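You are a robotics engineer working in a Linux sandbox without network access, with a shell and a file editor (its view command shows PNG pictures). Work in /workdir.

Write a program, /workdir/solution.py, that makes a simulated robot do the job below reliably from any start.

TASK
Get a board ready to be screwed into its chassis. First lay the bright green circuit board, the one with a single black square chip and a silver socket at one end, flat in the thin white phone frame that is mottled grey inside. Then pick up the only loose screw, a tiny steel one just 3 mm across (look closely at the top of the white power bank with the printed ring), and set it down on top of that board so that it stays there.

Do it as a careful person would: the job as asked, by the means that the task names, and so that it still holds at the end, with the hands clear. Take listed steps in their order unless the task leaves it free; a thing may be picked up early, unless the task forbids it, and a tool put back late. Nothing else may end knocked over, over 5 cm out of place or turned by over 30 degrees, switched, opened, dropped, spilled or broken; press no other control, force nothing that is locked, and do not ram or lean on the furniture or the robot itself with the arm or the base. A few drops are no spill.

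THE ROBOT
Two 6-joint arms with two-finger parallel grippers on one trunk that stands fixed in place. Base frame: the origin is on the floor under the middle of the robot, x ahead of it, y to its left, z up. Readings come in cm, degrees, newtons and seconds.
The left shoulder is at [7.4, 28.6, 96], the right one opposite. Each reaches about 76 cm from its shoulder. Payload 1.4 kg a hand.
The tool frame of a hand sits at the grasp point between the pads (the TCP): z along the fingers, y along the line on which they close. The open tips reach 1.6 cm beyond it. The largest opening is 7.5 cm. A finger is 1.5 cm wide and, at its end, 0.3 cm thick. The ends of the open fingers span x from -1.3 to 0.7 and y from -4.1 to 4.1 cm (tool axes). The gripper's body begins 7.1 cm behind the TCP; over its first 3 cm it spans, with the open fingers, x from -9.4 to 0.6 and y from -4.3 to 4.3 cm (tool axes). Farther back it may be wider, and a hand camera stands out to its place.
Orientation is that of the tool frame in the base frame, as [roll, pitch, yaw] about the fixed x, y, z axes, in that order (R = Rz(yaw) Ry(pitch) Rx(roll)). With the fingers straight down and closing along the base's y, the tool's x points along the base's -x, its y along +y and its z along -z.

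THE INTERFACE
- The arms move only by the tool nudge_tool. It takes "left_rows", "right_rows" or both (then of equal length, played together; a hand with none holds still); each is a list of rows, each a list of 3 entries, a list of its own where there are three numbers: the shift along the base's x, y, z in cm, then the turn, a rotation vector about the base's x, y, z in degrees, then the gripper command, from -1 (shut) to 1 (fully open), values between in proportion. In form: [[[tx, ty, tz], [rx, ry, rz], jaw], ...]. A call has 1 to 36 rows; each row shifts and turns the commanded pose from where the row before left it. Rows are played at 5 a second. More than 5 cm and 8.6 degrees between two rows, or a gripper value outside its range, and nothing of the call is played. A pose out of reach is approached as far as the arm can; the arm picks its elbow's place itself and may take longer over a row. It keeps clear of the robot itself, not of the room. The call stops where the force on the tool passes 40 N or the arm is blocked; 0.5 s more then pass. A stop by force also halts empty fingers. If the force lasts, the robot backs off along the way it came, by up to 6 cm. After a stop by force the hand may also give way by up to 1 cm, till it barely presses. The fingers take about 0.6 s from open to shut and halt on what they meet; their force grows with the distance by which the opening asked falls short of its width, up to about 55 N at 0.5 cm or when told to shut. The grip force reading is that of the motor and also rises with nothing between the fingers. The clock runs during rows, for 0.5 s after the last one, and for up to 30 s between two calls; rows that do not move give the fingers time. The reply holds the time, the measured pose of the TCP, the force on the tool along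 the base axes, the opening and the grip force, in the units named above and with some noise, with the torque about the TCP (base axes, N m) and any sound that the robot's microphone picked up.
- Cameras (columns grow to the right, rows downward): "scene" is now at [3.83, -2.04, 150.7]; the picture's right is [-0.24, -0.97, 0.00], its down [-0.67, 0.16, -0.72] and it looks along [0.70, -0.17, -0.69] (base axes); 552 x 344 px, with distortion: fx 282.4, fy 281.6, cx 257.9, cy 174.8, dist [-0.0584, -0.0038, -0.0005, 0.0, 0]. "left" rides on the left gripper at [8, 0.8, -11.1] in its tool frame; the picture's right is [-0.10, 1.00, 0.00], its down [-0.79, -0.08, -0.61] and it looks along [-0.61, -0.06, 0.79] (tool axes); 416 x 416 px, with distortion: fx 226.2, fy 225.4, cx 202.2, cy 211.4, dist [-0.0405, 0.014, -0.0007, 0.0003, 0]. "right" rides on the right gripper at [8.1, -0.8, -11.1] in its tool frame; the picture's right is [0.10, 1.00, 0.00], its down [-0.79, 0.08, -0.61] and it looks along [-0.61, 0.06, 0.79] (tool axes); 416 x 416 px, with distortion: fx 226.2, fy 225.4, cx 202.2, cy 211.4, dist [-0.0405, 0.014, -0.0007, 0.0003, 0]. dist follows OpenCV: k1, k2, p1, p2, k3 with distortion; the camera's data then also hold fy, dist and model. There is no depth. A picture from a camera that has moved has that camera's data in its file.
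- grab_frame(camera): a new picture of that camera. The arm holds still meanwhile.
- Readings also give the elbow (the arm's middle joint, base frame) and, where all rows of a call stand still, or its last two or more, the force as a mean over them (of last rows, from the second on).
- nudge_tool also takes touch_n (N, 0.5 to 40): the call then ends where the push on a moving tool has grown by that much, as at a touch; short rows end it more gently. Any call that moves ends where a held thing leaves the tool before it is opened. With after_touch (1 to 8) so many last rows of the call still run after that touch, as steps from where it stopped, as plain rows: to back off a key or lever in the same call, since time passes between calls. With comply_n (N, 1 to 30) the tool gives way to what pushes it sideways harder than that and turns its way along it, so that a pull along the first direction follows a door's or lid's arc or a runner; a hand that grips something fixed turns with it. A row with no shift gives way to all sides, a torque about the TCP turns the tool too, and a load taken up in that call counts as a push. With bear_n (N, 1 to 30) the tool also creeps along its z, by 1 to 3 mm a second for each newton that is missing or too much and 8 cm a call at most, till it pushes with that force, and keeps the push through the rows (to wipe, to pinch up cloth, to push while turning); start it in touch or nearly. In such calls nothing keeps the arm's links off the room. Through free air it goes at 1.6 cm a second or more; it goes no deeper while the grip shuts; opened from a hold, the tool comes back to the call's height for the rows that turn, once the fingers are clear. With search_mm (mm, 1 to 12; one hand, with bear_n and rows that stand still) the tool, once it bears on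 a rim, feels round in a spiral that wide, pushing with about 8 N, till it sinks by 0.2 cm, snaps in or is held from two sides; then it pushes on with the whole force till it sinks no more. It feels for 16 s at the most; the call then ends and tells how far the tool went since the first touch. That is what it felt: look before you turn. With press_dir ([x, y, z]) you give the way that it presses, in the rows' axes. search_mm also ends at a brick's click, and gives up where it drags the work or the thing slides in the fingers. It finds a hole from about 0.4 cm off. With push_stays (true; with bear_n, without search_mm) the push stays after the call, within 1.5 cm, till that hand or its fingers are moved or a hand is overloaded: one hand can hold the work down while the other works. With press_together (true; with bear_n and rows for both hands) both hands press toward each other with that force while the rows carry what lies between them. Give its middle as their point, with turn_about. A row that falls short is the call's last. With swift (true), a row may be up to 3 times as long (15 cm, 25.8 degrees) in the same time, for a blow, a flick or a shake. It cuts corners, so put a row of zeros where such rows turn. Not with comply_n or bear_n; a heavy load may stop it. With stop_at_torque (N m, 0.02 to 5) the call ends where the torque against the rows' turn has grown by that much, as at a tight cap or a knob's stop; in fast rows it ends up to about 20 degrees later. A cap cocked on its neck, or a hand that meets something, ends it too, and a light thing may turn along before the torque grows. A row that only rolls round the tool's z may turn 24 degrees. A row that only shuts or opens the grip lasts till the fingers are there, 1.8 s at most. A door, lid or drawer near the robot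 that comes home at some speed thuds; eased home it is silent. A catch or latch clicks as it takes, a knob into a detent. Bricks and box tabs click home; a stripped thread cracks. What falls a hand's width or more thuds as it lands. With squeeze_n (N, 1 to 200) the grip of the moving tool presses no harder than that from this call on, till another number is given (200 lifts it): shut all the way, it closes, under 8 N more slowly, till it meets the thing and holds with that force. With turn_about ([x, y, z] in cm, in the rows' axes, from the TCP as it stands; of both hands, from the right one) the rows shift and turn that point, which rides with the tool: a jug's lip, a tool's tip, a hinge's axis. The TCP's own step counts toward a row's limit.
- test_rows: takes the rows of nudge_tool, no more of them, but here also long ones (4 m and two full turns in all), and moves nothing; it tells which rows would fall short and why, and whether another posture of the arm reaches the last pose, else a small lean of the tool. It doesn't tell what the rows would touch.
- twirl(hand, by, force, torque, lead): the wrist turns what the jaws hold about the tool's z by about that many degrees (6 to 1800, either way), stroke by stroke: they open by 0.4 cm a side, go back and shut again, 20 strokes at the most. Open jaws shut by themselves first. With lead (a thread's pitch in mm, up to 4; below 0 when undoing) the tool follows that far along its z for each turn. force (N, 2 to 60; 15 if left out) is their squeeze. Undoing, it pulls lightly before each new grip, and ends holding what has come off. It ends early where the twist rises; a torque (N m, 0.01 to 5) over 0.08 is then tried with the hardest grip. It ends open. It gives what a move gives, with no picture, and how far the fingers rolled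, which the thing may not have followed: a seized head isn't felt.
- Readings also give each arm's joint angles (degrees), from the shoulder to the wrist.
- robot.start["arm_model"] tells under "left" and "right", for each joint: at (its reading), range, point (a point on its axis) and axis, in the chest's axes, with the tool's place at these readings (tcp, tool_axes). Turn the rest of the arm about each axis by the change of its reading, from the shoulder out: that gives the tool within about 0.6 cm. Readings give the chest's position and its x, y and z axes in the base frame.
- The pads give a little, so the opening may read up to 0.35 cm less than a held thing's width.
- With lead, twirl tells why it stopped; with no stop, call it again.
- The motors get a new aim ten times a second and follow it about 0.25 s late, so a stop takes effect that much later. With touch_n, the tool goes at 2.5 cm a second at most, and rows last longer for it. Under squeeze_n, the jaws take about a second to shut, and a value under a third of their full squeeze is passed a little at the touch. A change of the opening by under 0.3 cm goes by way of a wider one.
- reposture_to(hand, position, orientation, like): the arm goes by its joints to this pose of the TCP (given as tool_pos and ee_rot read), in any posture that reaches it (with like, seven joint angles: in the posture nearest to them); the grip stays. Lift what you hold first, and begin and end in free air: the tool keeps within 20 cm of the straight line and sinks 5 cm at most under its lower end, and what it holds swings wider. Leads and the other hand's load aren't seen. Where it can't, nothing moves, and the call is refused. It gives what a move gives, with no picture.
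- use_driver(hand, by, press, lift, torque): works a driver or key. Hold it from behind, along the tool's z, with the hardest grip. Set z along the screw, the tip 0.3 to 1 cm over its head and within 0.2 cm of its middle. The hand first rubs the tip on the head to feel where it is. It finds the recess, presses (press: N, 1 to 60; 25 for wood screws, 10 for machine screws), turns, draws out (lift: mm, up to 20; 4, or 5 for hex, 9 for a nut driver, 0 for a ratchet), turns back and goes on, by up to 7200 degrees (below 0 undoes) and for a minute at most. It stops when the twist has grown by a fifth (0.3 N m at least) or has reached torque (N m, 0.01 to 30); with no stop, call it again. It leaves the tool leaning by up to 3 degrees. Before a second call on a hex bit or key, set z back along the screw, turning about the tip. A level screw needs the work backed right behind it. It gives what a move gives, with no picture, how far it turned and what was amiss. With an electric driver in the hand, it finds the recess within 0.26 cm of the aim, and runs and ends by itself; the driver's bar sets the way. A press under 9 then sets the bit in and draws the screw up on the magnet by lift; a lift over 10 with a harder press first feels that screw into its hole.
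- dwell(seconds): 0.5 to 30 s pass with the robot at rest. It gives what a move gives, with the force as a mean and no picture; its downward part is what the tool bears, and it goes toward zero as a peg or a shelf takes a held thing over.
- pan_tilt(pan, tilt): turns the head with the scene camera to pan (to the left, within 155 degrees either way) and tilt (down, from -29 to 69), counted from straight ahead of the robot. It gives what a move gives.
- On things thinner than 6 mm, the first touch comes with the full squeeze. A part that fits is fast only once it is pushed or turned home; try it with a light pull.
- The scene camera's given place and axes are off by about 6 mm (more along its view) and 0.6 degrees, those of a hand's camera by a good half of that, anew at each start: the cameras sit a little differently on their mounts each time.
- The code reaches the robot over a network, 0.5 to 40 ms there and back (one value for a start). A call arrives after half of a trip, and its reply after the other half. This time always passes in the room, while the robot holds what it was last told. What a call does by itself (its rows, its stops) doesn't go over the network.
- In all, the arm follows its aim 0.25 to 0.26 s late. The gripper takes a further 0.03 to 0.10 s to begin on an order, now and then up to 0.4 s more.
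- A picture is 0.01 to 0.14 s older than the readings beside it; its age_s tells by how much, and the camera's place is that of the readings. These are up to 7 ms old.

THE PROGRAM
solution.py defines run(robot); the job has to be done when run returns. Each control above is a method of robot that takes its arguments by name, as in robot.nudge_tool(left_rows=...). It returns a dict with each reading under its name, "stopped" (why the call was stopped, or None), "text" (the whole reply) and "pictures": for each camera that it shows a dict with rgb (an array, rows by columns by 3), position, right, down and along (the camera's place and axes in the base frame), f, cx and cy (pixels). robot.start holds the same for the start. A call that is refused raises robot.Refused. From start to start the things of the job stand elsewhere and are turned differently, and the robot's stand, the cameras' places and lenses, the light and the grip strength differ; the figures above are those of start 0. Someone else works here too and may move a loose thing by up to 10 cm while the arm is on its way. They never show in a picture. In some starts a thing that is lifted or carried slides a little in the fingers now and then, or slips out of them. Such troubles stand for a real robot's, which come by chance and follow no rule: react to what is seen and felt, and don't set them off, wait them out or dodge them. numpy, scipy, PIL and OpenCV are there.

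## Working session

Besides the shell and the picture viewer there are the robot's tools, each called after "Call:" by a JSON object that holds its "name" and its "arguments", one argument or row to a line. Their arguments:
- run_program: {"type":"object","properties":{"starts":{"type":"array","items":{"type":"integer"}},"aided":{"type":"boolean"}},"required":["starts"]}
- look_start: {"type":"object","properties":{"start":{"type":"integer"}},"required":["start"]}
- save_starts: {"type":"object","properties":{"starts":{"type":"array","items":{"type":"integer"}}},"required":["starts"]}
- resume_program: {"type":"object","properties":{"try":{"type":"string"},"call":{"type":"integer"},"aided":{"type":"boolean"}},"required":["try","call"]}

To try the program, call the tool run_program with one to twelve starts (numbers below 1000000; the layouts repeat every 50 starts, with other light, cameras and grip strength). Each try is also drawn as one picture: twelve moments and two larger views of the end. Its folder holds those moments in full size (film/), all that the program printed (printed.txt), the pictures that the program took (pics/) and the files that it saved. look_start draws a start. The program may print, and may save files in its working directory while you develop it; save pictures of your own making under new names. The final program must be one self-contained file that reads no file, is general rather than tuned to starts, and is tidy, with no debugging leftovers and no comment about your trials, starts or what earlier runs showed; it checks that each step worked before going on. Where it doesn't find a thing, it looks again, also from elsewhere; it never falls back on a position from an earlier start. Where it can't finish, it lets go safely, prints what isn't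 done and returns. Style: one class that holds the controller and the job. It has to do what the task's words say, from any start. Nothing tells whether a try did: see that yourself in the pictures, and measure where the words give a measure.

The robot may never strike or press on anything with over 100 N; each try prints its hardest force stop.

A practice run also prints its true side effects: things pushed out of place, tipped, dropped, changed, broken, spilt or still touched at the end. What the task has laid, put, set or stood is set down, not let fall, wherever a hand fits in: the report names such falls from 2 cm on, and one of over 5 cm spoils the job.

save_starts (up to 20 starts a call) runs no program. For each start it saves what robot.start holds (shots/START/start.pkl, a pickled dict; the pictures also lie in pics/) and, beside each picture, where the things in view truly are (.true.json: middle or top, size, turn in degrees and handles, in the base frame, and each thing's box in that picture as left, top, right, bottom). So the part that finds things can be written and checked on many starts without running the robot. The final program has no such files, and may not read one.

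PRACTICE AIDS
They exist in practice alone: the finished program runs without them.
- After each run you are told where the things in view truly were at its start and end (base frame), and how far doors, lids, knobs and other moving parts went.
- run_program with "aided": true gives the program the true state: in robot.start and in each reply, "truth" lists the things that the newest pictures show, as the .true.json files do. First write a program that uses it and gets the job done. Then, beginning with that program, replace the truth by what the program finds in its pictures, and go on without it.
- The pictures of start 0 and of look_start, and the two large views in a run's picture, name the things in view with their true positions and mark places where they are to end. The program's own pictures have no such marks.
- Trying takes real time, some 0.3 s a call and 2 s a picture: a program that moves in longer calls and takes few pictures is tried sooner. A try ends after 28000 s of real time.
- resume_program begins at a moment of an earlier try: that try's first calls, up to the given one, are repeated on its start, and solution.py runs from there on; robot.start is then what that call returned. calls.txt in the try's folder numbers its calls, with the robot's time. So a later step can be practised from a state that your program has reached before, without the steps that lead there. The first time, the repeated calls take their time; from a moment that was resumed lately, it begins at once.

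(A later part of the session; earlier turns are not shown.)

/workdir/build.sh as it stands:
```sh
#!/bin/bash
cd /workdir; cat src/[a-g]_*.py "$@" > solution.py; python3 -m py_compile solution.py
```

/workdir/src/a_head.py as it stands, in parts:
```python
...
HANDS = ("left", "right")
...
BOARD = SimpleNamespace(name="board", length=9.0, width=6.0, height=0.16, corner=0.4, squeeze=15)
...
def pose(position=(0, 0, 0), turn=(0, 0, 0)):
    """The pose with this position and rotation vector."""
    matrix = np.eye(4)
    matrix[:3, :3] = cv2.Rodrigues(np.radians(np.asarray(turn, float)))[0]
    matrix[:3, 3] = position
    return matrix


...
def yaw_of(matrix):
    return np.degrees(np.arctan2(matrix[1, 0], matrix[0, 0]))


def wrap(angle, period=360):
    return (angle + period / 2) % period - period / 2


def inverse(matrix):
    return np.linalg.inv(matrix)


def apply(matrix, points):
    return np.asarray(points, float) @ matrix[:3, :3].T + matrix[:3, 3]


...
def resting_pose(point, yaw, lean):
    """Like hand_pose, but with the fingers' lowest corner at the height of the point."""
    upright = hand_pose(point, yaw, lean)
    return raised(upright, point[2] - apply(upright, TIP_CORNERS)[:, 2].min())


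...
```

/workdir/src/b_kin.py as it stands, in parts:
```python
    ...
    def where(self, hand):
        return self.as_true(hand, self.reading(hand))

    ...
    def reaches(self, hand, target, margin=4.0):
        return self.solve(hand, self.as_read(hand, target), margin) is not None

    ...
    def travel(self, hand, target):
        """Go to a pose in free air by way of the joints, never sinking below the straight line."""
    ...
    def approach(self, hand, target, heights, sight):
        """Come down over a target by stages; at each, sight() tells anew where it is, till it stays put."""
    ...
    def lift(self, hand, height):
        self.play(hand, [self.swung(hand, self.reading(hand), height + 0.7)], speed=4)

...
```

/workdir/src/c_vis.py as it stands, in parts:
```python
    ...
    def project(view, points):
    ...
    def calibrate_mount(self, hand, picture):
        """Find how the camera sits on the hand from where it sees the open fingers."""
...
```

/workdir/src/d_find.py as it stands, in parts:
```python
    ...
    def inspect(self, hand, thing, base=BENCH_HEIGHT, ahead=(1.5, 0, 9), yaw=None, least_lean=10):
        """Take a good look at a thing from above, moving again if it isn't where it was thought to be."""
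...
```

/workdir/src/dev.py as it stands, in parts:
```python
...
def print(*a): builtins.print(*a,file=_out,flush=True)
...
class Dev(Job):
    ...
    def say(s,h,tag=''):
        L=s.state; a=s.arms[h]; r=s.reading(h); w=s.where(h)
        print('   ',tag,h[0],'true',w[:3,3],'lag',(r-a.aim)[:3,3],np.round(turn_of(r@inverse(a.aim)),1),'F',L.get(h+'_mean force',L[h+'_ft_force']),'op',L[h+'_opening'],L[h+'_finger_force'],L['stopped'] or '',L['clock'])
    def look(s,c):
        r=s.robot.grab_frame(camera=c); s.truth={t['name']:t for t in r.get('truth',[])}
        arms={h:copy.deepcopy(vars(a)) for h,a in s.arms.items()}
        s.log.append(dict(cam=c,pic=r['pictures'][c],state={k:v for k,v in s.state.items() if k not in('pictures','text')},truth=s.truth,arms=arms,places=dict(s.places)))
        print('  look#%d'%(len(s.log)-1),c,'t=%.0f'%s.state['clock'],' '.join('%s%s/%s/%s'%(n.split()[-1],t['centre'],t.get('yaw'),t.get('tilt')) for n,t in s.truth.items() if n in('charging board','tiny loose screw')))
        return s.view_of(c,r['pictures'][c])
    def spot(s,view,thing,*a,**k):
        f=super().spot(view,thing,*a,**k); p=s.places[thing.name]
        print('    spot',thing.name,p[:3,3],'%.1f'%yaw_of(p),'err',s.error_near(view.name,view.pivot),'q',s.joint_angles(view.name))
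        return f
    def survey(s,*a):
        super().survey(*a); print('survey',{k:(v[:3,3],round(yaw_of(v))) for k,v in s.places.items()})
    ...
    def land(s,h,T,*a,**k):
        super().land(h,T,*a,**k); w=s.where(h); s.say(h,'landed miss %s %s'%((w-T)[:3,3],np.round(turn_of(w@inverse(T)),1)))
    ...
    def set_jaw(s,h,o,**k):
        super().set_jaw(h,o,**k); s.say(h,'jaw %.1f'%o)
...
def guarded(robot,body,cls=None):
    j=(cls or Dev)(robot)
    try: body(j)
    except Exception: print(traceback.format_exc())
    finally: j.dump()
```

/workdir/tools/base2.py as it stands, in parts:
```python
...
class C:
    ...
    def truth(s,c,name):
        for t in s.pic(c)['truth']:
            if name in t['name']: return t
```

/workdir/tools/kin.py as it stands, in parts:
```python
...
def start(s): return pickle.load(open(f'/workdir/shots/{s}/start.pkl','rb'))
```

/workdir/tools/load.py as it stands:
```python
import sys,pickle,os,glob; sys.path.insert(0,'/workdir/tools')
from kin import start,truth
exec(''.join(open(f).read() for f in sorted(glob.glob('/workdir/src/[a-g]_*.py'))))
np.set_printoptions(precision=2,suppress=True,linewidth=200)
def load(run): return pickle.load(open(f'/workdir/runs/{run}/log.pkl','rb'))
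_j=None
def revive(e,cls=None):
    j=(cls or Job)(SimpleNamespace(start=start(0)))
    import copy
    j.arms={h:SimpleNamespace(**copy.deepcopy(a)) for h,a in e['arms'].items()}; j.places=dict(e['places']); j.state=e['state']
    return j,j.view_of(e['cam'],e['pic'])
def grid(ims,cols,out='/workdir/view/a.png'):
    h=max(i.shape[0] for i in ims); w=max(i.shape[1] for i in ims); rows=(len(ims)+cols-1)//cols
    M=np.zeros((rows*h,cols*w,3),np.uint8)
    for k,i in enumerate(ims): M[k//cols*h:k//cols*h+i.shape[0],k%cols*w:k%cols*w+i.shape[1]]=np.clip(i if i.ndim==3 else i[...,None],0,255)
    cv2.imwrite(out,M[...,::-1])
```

```bash
cd /workdir; cat > /tmp/t2.py <<'E'
def body(j):
    for h in HANDS: j.calibrate_mount(h,j.robot.start['pictures'][h])
    j.survey(); h='right'
    j.inspect(h,BOARD); j.tell=None
    # chart of the board for measuring the socket
    for yaw,lean in ((90,10),(90,34)):
        print('=== yaw',yaw,'lean',lean)
        try:
            v=j.inspect(h,BOARD); B=j.places['board']; t=j.truth['charging board']
            if abs(wrap(yaw_of(B)-t['yaw']))>90: j.places['board']=B@pose(turn=(0,0,180))
            G=None
            for y in (yaw,-yaw):
                g=resting_pose((3.8,0,0.16),y,lean)
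                if j.reaches(h,j.places['board']@g): G=g
            j.set_jaw(h,3.2)
            T=j.approach(h,j.places['board']@G,(5,2),lambda: j.spot(j.look(h),BOARD)@G)
            j.land(h,T,0.15); j.look(h)
            j.set_jaw(h,0,squeeze_n=15); j.look(h); P=j.where(h)
            j.lift(h,2.5); j.look(h); j.say(h,'lifted')
            j.travel(h,pose((0,3,2.5))@P); j.look(h)
            j.land(h,P,0.2); j.look(h); j.set_jaw(h,2.4); j.lift(h,3); j.look(h)
        except RuntimeError as e: print('FAIL',e)
        j.set_jaw(h,7.5)
def run(robot): guarded(robot,body)
E
./build.sh src/dev.py /tmp/t2.py; python3 - <<'E'
exec(open('/workdir/tools/load.py').read())
for s in range(40):
    T=truth(s); b,f,k=T.get('charging board'),T.get('white phone frame'),T.get('wireless power bank')
    if not(b and f): print(s,'?'); continue
    def rel(t,y): d=np.array(t['centre'][:2])-[7.4,y]; return 'R%.0f/%+.0f'%(np.linalg.norm(d),wrap(t['yaw']-np.degrees(np.arctan2(d[1],d[0])),180))
    print(s,'bank',k and k['centre'][:2],'board',b['centre'][:2],b['yaw'],rel(b,-28.6),'frame',f['centre'][:2],f['yaw'],rel(f,-28.6),'L',rel(f,28.6))
E
```

```text
0 bank [52.9, 10.0] board [44.2, -21.7] -178.0 R37/-9 frame [68.2, -15.0] 47.0 R62/+34 L R75/+83
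1 bank [42.9, 20.0] board [37.3, -7.1] -167.0 R37/-23 frame [53.7, -0.2] -36.0 R54/-68 L R55/-4
2 bank [52.9, 15.0] board [43.8, -22.4] 109.0 R37/-81 frame [56.0, -8.0] 145.0 R53/-58 L R61/+2
3 bank [47.9, 15.0] board [49.6, -23.9] 64.0 R42/+58 frame [55.8, -5.2] 153.0 R54/-53 L R59/+8
4 bank [52.9, 15.0] board [53.5, -16.9] -58.0 R48/-72 frame [62.5, -3.6] -16.0 R61/-40 L R64/+14
5 bank [47.9, 15.0] board [49.2, -19.9] 150.0 R43/-42 frame [56.6, -4.7] -165.0 R55/-11 L R59/+49
6 bank [47.9, 15.0] board [47.6, -18.7] -64.0 R41/-78 frame [64.8, -8.8] -108.0 R61/+53 L R69/-75
7 bank [52.9, 15.0] board [58.9, -24.5] 177.0 R52/-8 frame [67.5, -8.5] 86.0 R63/+68 L R71/-62
8 bank [47.9, 10.0] board [40.8, -30.0] -30.0 R33/-28 frame [43.8, -10.6] 44.0 R41/+18 L R53/-89
9 bank [47.9, 20.0] board [41.1, -3.6] -122.0 R42/+21 frame [65.4, 0.0] -23.0 R65/-49 L R65/+3
10 bank [52.9, 15.0] board [42.5, -17.8] 171.0 R37/-26 frame [69.4, -8.6] -107.0 R65/+55 L R72/-76
11 bank [42.9, 15.0] board [36.4, -16.1] -80.0 R32/+77 frame [57.6, -11.0] 105.0 R53/+86 L R64/-37
12 bank [52.9, 10.0] board [52.3, -21.3] 74.0 R45/+65 frame [68.0, -17.9] 133.0 R62/-57 L R76/-10
13 bank [47.9, 15.0] board [48.6, -29.5] -152.0 R41/+29 frame [66.5, -6.5] 87.0 R63/+66 L R69/-62
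14 bank [42.9, 15.0] board [35.0, -4.8] -161.0 R36/-22 frame [48.0, -2.0] -90.0 R49/+57 L R51/-53
15 bank [47.9, 10.0] board [45.3, -24.0] -169.0 R38/+4 frame [62.8, -11.7] -98.0 R58/+65 L R69/-62
16 bank [42.9, 15.0] board [48.8, -27.4] -178.0 R41/+0 frame [50.9, -15.2] 175.0 R46/-22 L R62/+40
17 bank [47.9, 20.0] board [44.1, -17.0] -114.0 R38/+48 frame [57.1, -2.7] 150.0 R56/-58 L R59/+2
18 bank [47.9, 10.0] board [44.6, -25.3] -117.0 R37/+58 frame [58.4, -10.8] -4.0 R54/-23 L R64/+34
19 bank [47.9, 10.0] board [39.3, -29.7] 34.0 R32/+36 frame [62.9, -11.8] -86.0 R58/+77 L R69/-50
20 bank [42.9, 15.0] board [44.5, -17.5] 77.0 R39/+60 frame [57.2, -7.6] -116.0 R54/+41 L R62/-80
21 bank [42.9, 10.0] board [36.4, -8.7] -123.0 R35/+23 frame [48.0, -7.0] -90.0 R46/+62 L R54/-49
22 bank [42.9, 20.0] board [35.3, -13.2] -11.0 R32/-40 frame [53.5, -5.1] 18.0 R52/-9 L R57/+54
23 bank [47.9, 15.0] board [40.5, -29.1] -76.0 R33/-75 frame [54.9, -15.8] 111.0 R49/-84 L R65/-26
24 bank [47.9, 10.0] board [37.6, -15.4] -170.0 R33/-14 frame [61.6, -11.4] -66.0 R57/-84 L R67/-30
25 bank [42.9, 15.0] board [36.0, -20.6] 142.0 R30/-54 frame [41.7, -6.8] -23.0 R41/-55 L R49/+23
26 bank [47.9, 15.0] board [37.4, -21.1] 78.0 R31/+64 frame [50.2, -6.0] 161.0 R48/-47 L R55/+20
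27 bank [47.9, 10.0] board [56.0, -27.9] 62.0 R49/+61 frame [57.9, -12.9] -10.0 R53/-27 L R65/+29
28 bank [47.9, 10.0] board [43.9, -26.6] 20.0 R37/+17 frame [60.8, -11.9] -158.0 R56/+5 L R67/+59
29 bank [52.9, 10.0] board [46.3, -14.5] 179.0 R41/-21 frame [64.1, -10.8] -9.0 R59/-26 L R69/+26
30 bank [47.9, 10.0] board [44.9, -29.5] 121.0 R38/-58 frame [53.0, -9.2] -173.0 R50/-16 L R59/+47
31 bank [42.9, 10.0] board [40.1, -16.1] 1.0 R35/-20 frame [57.7, -8.0] -169.0 R54/-11 L R62/+47
32 bank [52.9, 15.0] board [49.2, -20.9] -121.0 R43/+49 frame [66.7, -10.3] -6.0 R62/-23 L R71/+27
33 bank [47.9, 15.0] board [39.7, -22.0] 89.0 R33/+77 frame [47.7, -6.1] 22.0 R46/-7 L R53/+63
34 bank [42.9, 20.0] board [45.4, -20.0] 54.0 R39/+41 frame [59.3, -0.8] -165.0 R59/-13 L R60/+45
35 bank [42.9, 15.0] board [33.9, -26.2] -77.0 R27/-82 frame [58.6, -11.3] -78.0 R54/+83 L R65/-40
36 bank [42.9, 15.0] board [50.2, -22.5] 41.0 R43/+33 frame [57.7, -9.1] 156.0 R54/-45 L R63/+13
37 bank [52.9, 10.0] board [42.6, -24.0] -94.0 R35/+79 frame [50.6, -9.9] -167.0 R47/-10 L R58/+55
38 bank [42.9, 15.0] board [38.8, -21.3] 22.0 R32/+9 frame [56.5, -11.0] -59.0 R52/-79 L R63/-20
39 bank [47.9, 15.0] board [39.0, -25.5] -140.0 R32/+34 frame [44.1, -7.2] -93.0 R42/+57 L R51/-49
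```

Call:
{"name": "run_program", "arguments": {
  "starts": [2,10],
  "aided": true
}}

```text
start 2: the program ran to its end; ended at 93 s after 71 calls; force stops 0; side effects: none; picture: runs/020_start2/film.png
truly, at the start (base frame, cm): charging board middle [43.8, -22.4, 76.3], turned 109.0 degrees; white phone frame middle [56.0, -8.0, 76.3], turned 145.0 degrees; power bank button middle [55.4, 6.9, 77.9], slid to -0.0 (shut 0.0, open 0.2); wireless power bank middle [52.9, 15.0, 76.9], turned 0.0 degrees
truly, at the end (base frame, cm): charging board middle [48.2, -26.3, 76.3], turned 111.0 degrees; white phone frame middle [56.0, -8.0, 76.3], turned 145.0 degrees; power bank button middle [55.4, 6.9, 77.9], slid to -0.0 (shut 0.0, open 0.2); wireless power bank middle [52.9, 15.0, 76.9], turned 0.0 degrees; red opened phone middle [73.5, 7.0, 76.4], turned -90.0 degrees; hot plate dial middle [88.5, -7.8, 78.8], turned to -50.0 degrees (shut -50.0, open 50.0)
truly, parts that move: power bank button slides from 0 (shut) to 2 (open) mm: -0 at the start, -0 to -0 on the way, -0 at the end; charger power button slides from 0 (shut) to 2 (open) mm: -0 at the start, -0 to -0 on the way, -0 at the end; hot plate dial turns from -50 (shut) to 50 (open) degrees: -50 at the start, -50 to -50 on the way, -50 at the end

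start 10: the program ran to its end; ended at 82 s after 62 calls; force stops 0; side effects: none; picture: runs/020_start10/film.png
truly, at the start (base frame, cm): charging board middle [42.5, -17.8, 76.3], turned 171.0 degrees; white phone frame middle [69.4, -8.6, 76.3], turned -107.0 degrees; wireless power bank middle [52.9, 15.0, 76.9], turned 0.0 degrees; power bank button middle [55.4, 6.9, 77.9], slid to -0.0 (shut 0.0, open 0.2)
truly, at the end (base frame, cm): charging board middle [43.2, -17.3, 76.3], turned 171.0 degrees; white phone frame middle [69.4, -8.6, 76.3], turned -107.0 degrees; power bank button middle [55.4, 6.9, 77.9], slid to -0.0 (shut 0.0, open 0.2); wireless power bank middle [52.9, 15.0, 76.9], turned 0.0 degrees; red opened phone middle [73.5, 7.0, 76.4], turned -90.0 degrees
truly, parts that move: power bank button slides from 0 (shut) to 2 (open) mm: -0 at the start, -0 to -0 on the way, -0 at the end
```

```bash
cd /workdir; for s in 2 10; do cat runs/020_start$s/out.txt | cut -c1-170; done
```

```text
  look#0 scene t=8 board[43.8, -22.4, 76.3]/109.0/0
survey {'power bank': (array([54.05, 15.9 , 76.  ]), 90), 'frame': (array([57.2 , -7.55, 76.  ]), 145), 'board': (array([ 44.7, -22.5,  76. ]), 109)}
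  look#1 right t=12 board[43.8, -22.4, 76.3]/109.0/0
    spot board [ 44.2  -21.85  76.  ] 107.9 err [ 0.52  3.82  0.   -0.39] q [10.8 29.1 91.9 48.9 89.7 -0.3]
=== yaw 90 lean 10
  look#2 right t=13 board[43.8, -22.4, 76.3]/109.0/0
    spot board [ 44.15 -21.7   76.  ] 107.7 err [ 0.7   4.22  0.   -0.66] q [12.4 26.3 96.9 44.  91.   0. ]
    jaw 3.2 r true [ 44.02 -21.9   84.63] lag [-0.1  -0.03 -0.39] [0.3 0.7 0.3] F [5.22, 0.43, -0.16] op 3.22 0.1  15.1
  look#3 right t=16 board[47.5, -26.3, 76.3]/111.0/0
    spot board [ 47.13 -25.1   76.  ] 109.0 err [-0.04  4.71  0.   -0.44] q [ 18.7  27.9 101.5  36.3  91.6   0.6]
  look#4 right t=18 board[47.9, -26.7, 76.3]/111.0/0
    spot board [ 48.06 -26.2   76.  ] 109.0 err [ 0.58  4.48  0.   -0.52] q [12.8 31.  98.1 36.  90.3 -6. ]
  look#5 right t=19 board[47.9, -26.7, 76.3]/111.0/0
    spot board [ 48.07 -26.22  76.  ] 108.9 err [ 0.5   4.53  0.   -0.61] q [11.3 34.9 98.5 28.8 90.2 -7.6]
    poised r true [ 47.61 -22.4   77.81] lag [0.19 0.11 0.34] [ 0.2 -0.5 -0. ] F [-0.6, 0.2, 0.8] op 3.22 0.1  22.7
    down r true [ 46.71 -22.54  75.98] lag [0.23 0.05 0.56] [ 0.  -0.7 -0. ] F [-0.6, 0.0, 4.0] op 3.22 0.1  28.1
    landed miss [-0.13  0.09 -0.28] [-0.1  0.9  0.1] r true [ 46.71 -22.54  75.98] lag [0.23 0.05 0.56] [ 0.  -0.7 -0. ] F [-0.6, 0.0, 4.0] op 3.22 0.1  28.1
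  look#6 right t=28 board[47.9, -26.7, 76.3]/111.0/0
    jaw 0.0 r true [ 46.73 -22.5   76.02] lag [0.25 0.09 0.6 ] [-0.1 -0.7 -0. ] F [0.32, 0.06, 2.37] op 1.33 15.3  30.5
  look#7 right t=30 board[47.9, -26.8, 76.3]/110.0/0
  look#8 right t=32 board[48.9, -26.6, 78.4]/110.0/3
    lifted r true [ 47.77 -22.27  78.39] lag [-0.5  -0.08 -0.84] [-0.2  1.5  0.1] F [0.7, 0.6, -1.9] op 1.33 14.4  32.4
  look#9 right t=33 board[48.1, -23.7, 79.2]/111.0/1
    poised r true [ 47.25 -22.22  77.19] lag [-0.07  0.16 -0.04] [0.2 0.1 0.3] F [-0.8, -1.0, 0.0] op 1.33 15.2  37.1
    down r true [ 46.79 -22.25  76.02] lag [0.22 0.05 0.56] [ 0.2 -0.7 -0. ] F [-1.7, -1.0, 1.1] op 1.33 14.9  41.6
    landed miss [ 0.06  0.25 -0.  ] [0.2 0.2 0.2] r true [ 46.79 -22.25  76.02] lag [0.22 0.05 0.56] [ 0.2 -0.7 -0. ] F [-1.7, -1.0, 1.1] op 1.33 14.9  41.6
  look#10 right t=42 board[47.9, -26.5, 76.3]/110.0/0
    jaw 2.4 r true [ 46.84 -22.25  76.01] lag [0.28 0.05 0.55] [ 0.2 -0.8 -0. ] F [-0.67, 0.03, 1.8] op 2.42 0.0  43.0
  look#11 right t=45 board[47.9, -26.5, 76.3]/110.0/0
    jaw 7.5 r true [ 48.32 -21.98  78.99] lag [-0.3  -0.09 -0.73] [-0.2  1.1 -0.1] F [2.73, 0.49, -1.99] op 7.46 0.1  46.5
=== yaw 90 lean 34
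  look#12 right t=48 board[47.9, -26.5, 76.3]/110.0/0
    spot board [ 48.35 -26.39  76.  ] 108.7 err [ 1.13  4.15  0.   -0.64] q [ 5.8 32.2 88.7 45.7 90.8 -0.2]
    jaw 3.2 r true [ 47.72 -26.07  84.49] lag [-0.26  0.16 -0.77] [-0.1  1.   0.6] F [1.12, 0.33, -1.33] op 3.3 0.1  52.4
  look#13 right t=55 board[47.9, -26.5, 76.3]/110.0/0
    spot board [ 48.01 -25.93  76.  ] 108.5 err [-0.21  4.34  0.   -1.48] q [  9.2  18.6 125.   -0.3  86.8  -8.6]
  look#14 right t=57 board[47.9, -26.5, 76.3]/110.0/0
    spot board [ 47.86 -25.85  76.  ] 108.4 err [-0.53  4.3   0.   -1.5 ] q [  9.4  21.2 128.3 -10.6  85.8  -8.2]
    poised r true [ 47.11 -22.17  77.75] lag [-0.    0.05  0.06] [-0.  -0.1  0. ] F [0.2, -0.4, 1.4] op 3.17 0.0  63.8
    down r true [ 46.81 -22.25  76.27] lag [0.31 0.05 0.53] [ 0.2 -0.8 -0. ] F [-3.0, -1.5, 3.0] op 3.17 0.0  68.1
    landed miss [ 0.14  0.   -0.22] [ 0.1 -0.  -0.1] r true [ 46.81 -22.25  76.27] lag [0.31 0.05 0.53] [ 0.2 -0.8 -0. ] F [-3.0, -1.5, 3.0] op 3.17 0.0  68.1
  look#15 right t=68 board[48.2, -26.5, 76.3]/110.0/0
    jaw 0.0 r true [ 46.94 -22.13  76.31] lag [0.44 0.17 0.56] [ 0.2 -1.2  0.1] F [-0.97, -0.11, 2.22] op 1.3 15.9  70.6
  look#16 right t=71 board[48.2, -26.3, 76.3]/110.0/0
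  look#17 right t=73 board[49.3, -26.2, 78.5]/110.0/3
    lifted r true [ 48.03 -21.98  78.75] lag [-0.36 -0.09 -0.76] [-0.1  1.2  0. ] F [1.1, 0.2, -2.5] op 1.3 15.3  72.6
  look#18 right t=74 board[48.1, -23.7, 78.3]/111.0/4
    poised r true [ 47.49 -21.93  77.62] lag [0.02 0.12 0.11] [ 0.  -0.1  0.1] F [-1.1, 0.4, 1.2] op 1.3 15.8  77.5
    down r true [ 47.35 -21.89  76.51] lag [0.26 0.12 0.55] [ 0.2 -0.9  0.1] F [-0.8, 0.6, 1.8] op 1.3 15.8  80.8
    poised r true [ 46.79 -22.23  76.94] lag [-0.36  0.01 -0.57] [-0.1  0.9  0. ] F [0.4, 0.0, -1.0] op 1.3 16.0  84.4
    down r true [ 46.9  -22.14  76.49] lag [0.27 0.12 0.53] [ 0.2 -0.8  0.1] F [-0.4, 0.5, 2.9] op 1.3 15.7  87.7
    landed miss [-0.04 -0.01  0.18] [ 0.1 -0.6  0. ] r true [ 46.9  -22.14  76.49] lag [0.27 0.12 0.53] [ 0.2 -0.8  0.1] F [-0.4, 0.5, 2.9] op 1.3 15.7  87.7
  look#19 right t=88 board[48.2, -26.3, 76.3]/111.0/0
    jaw 2.4 r true [ 46.89 -22.15  76.48] lag [0.26 0.11 0.52] [-0.  -0.8  0.1] F [0.39, 0.01, 1.69] op 2.42 0.0  89.1
  look#20 right t=91 board[48.2, -26.3, 76.3]/111.0/0
    jaw 7.5 r true [ 48.26 -21.99  79.64] lag [-0.29 -0.13 -0.54] [-0.3  0.8  0. ] F [1.75, 0.38, -1.88] op 7.49 0.1  92.5
  look#0 scene t=8 board[42.5, -17.8, 76.3]/171.0/0
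survey {'power bank': (array([53.7 , 16.25, 76.  ]), 90), 'frame': (array([70.15, -7.9 , 76.  ]), 73), 'board': (array([ 42.6 , -17.25,  76.  ]), 171)}
  look#1 right t=12 board[42.5, -17.8, 76.3]/171.0/0
    spot board [ 42.67 -17.28  76.  ] 173.8 err [-1.37  0.94  0.   -0.25] q [18.9 28.  93.8 48.6 89.8 -0.5]
=== yaw 90 lean 10
  look#2 right t=13 board[42.5, -17.8, 76.3]/171.0/0
    spot board [ 42.76 -17.5   76.  ] 173.5 err [-1.55  0.97  0.   -0.29] q [18.6 27.9 94.  47.3 89.  -0.5]
    jaw 3.2 r true [ 42.62 -17.38  85.07] lag [ 0.04 -0.07 -0.17] [-0.3  0.5  0.2] F [4.34, 1.88, 0.27] op 3.22 0.1  14.5
  look#3 right t=18 board[42.5, -17.8, 76.3]/171.0/0
    spot board [ 42.64 -16.89  76.  ] 173.8 err [-2.58  1.47  0.   -0.3 ] q [ 22.5  24.4 109.2  40.5  80.5 -60.3]
  look#4 right t=19 board[42.5, -17.8, 76.3]/171.0/0
    spot board [ 42.64 -16.9   76.  ] 173.7 err [-2.3   1.63  0.   -0.33] q [ 23.   25.9 113.3  29.8  79.8 -60.3]
    poised r true [ 39.59 -16.2   77.78] lag [0.09 0.01 0.31] [ 0.1 -0.5  0.1] F [-1.8, -0.8, 1.1] op 3.22 0.1  22.6
    down r true [ 38.71 -16.58  76.02] lag [0.24 0.08 0.43] [ 0.2 -0.7 -0. ] F [-0.3, -0.9, 3.0] op 3.22 0.0  27.1
    landed miss [-0.16 -0.1  -0.24] [-0.4  0.6  0.1] r true [ 38.71 -16.58  76.02] lag [0.24 0.08 0.43] [ 0.2 -0.7 -0. ] F [-0.3, -0.9, 3.0] op 3.22 0.0  27.1
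  look#5 right t=27 board[42.5, -17.8, 76.3]/171.0/0
    jaw 0.0 r true [ 38.74 -16.58  76.05] lag [0.28 0.08 0.46] [ 0.  -0.8 -0. ] F [-0.32, -0.35, 2.34] op 1.33 13.2  29.6
  look#6 right t=30 board[42.4, -17.8, 76.3]/171.0/0
  look#7 right t=32 board[43.6, -17.3, 79.0]/171.0/5
    lifted r true [ 40.   -16.06  78.67] lag [-0.46 -0.23 -0.58] [-0.5  1.2  0.1] F [0.8, -1.0, -2.3] op 1.33 13.4  31.6
  look#8 right t=33 board[42.5, -14.8, 79.0]/171.0/1
    poised r true [ 39.34 -16.28  77.19] lag [-0.05  0.02 -0.06] [-0.2  0.4  0.1] F [1.5, 0.9, 0.0] op 1.33 13.3  36.2
    down r true [ 38.76 -16.44  76.04] lag [0.19 0.16 0.42] [ 0.2 -0.5  0.1] F [-2.6, -0.9, 2.6] op 1.33 13.3  39.8
    landed miss [ 0.02  0.13 -0.01] [-0.2  0.5  0.2] r true [ 38.76 -16.44  76.04] lag [0.19 0.16 0.42] [ 0.2 -0.5  0.1] F [-2.6, -0.9, 2.6] op 1.33 13.3  39.8
  look#9 right t=40 board[42.4, -17.6, 76.3]/171.0/0
    jaw 2.4 r true [ 38.76 -16.46  76.03] lag [0.19 0.15 0.41] [ 0.3 -0.5  0.1] F [-1.99, -0.89, 1.56] op 2.41 0.1  41.1
  look#10 right t=43 board[42.4, -17.6, 76.3]/171.0/0
    jaw 7.5 r true [ 40.59 -15.71  79.28] lag [-0.17 -0.12 -0.45] [-0.4  0.6 -0. ] F [0.77, 0.11, -1.11] op 7.48 0.1  44.5
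=== yaw 90 lean 34
  look#11 right t=48 board[42.4, -17.6, 76.3]/171.0/0
    spot board [ 42.69 -17.4   76.  ] 173.6 err [-1.89  1.24  0.   -0.27] q [19.5 26.2 96.  45.2 88.1 -0.3]
    jaw 3.2 r true [ 42.49 -16.64  85.38] lag [-0.07  0.29  0.03] [ 0.1 -0.2  0.1] F [-2.04, -0.58, -0.45] op 3.31 0.2  52.0
  look#12 right t=56 board[42.4, -17.6, 76.3]/171.0/0
    spot board [ 42.72 -17.1   76.  ] 173.5 err [-1.71  2.76  0.   -0.57] q [ 10.9  19.  120.8  27.9  56.5 -69. ]
  look#13 right t=57 board[42.4, -17.6, 76.3]/171.0/0
    spot board [ 42.63 -16.91  76.  ] 173.6 err [-1.36  2.78  0.   -0.6 ] q [ 11.3  20.6 125.9  14.8  56.6 -68.8]
    poised r true [ 39.57 -16.33  77.76] lag [0.04 0.01 0.06] [ 0.  -0.1  0.2] F [-0.6, -0.5, 0.7] op 3.28 0.1  60.5
    down r true [ 38.97 -16.37  76.28] lag [0.3  0.06 0.42] [ 0.2 -0.8 -0. ] F [0.4, -0.3, 4.3] op 3.28 0.2  65.0
    landed miss [ 0.12  0.12 -0.21] [0.  0.4 0.2] r true [ 38.97 -16.37  76.28] lag [0.3  0.06 0.42] [ 0.2 -0.8 -0. ] F [0.4, -0.3, 4.3] op 3.28 0.2  65.0
  look#14 right t=65 board[42.6, -17.6, 76.3]/171.0/0
    jaw 0.0 r true [ 39.07 -16.31  76.29] lag [0.39 0.12 0.44] [ 0.3 -0.8  0.1] F [-2.29, -0.73, 2.63] op 1.3 13.8  67.5
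  look#15 right t=68 board[42.7, -17.5, 76.3]/171.0/0
  look#16 right t=70 board[43.9, -17.3, 78.9]/171.0/4
    lifted r true [ 40.37 -16.04  78.78] lag [-0.5  -0.12 -0.71] [-0.4  1.4 -0.1] F [0.1, -0.7, -3.4] op 1.3 14.4  69.5
  look#17 right t=71 board[42.7, -14.6, 78.9]/171.0/0
    poised r true [ 39.59 -16.1   77.46] lag [-0.16  0.06 -0.03] [-0.2  0.1 -0.3] F [-0.9, 0.0, 0.8] op 1.3 13.8  74.1
    down r true [ 39.14 -16.04  76.29] lag [0.2  0.16 0.43] [ 0.1 -0.6  0.1] F [-2.7, -0.6, 3.4] op 1.33 14.1  77.7
    landed miss [0.07 0.26 0.  ] [ 0.1  0.4 -0. ] r true [ 39.14 -16.04  76.29] lag [0.2  0.16 0.43] [ 0.1 -0.6  0.1] F [-2.7, -0.6, 3.4] op 1.33 14.1  77.7
  look#18 right t=78 board[42.7, -17.3, 76.3]/171.0/0
    jaw 2.4 r true [ 39.17 -16.03  76.32] lag [0.23 0.17 0.45] [ 0.3 -0.6  0.1] F [-2.47, -0.49, 2.93] op 2.41 0.0  79.0
  look#19 right t=81 board[43.2, -17.3, 76.3]/171.0/0
    jaw 7.5 r true [ 41.09 -15.61  79.63] lag [-0.15 -0.03 -0.39] [-0.2  0.5 -0.1] F [0.17, -0.21, -1.51] op 7.51 0.0  82.5
```

```bash
cd /workdir; cat > /tmp/f.py <<'E'
exec(open('/workdir/tools/load.py').read())
ims=[]
for run,i in (('020_start2',1),('020_start2',6),('020_start10',1),('019_start24',1),('019_start1',1),('017_start13',2)):
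    L=load(run); j,v=revive(L[i]); B=j.spot(v,BOARD); t=L[i]['truth']['charging board']
    if abs(wrap(yaw_of(B)-t['yaw']))>90: B=B@pose(turn=(0,0,180))
    u,w=np.meshgrid(np.arange(-5,5,.02),np.arange(-3.5,3.5,.02)); px=j.project(v,apply(B,np.stack([u,w,0*u+.16],-1))).astype(np.float32)
    im=cv2.remap(v.rgb,px[...,0],px[...,1],cv2.INTER_CUBIC)
    im[::50,::5]=255; im[25::50,::10]=0; im[::5,::50]=255
    ims.append(im); print(apply(inverse(B),v.camera[:3,3]))
grid(ims,3)
E
python3 /tmp/f.py
```

```text
[-0.88  9.21 20.46]
[ 2.94  9.67 10.97]
[ 9.06  4.96 21.22]
[11.32  3.05 20.13]
[ 8.91  4.97 20.18]
[12.7   2.14 12.5 ]
```

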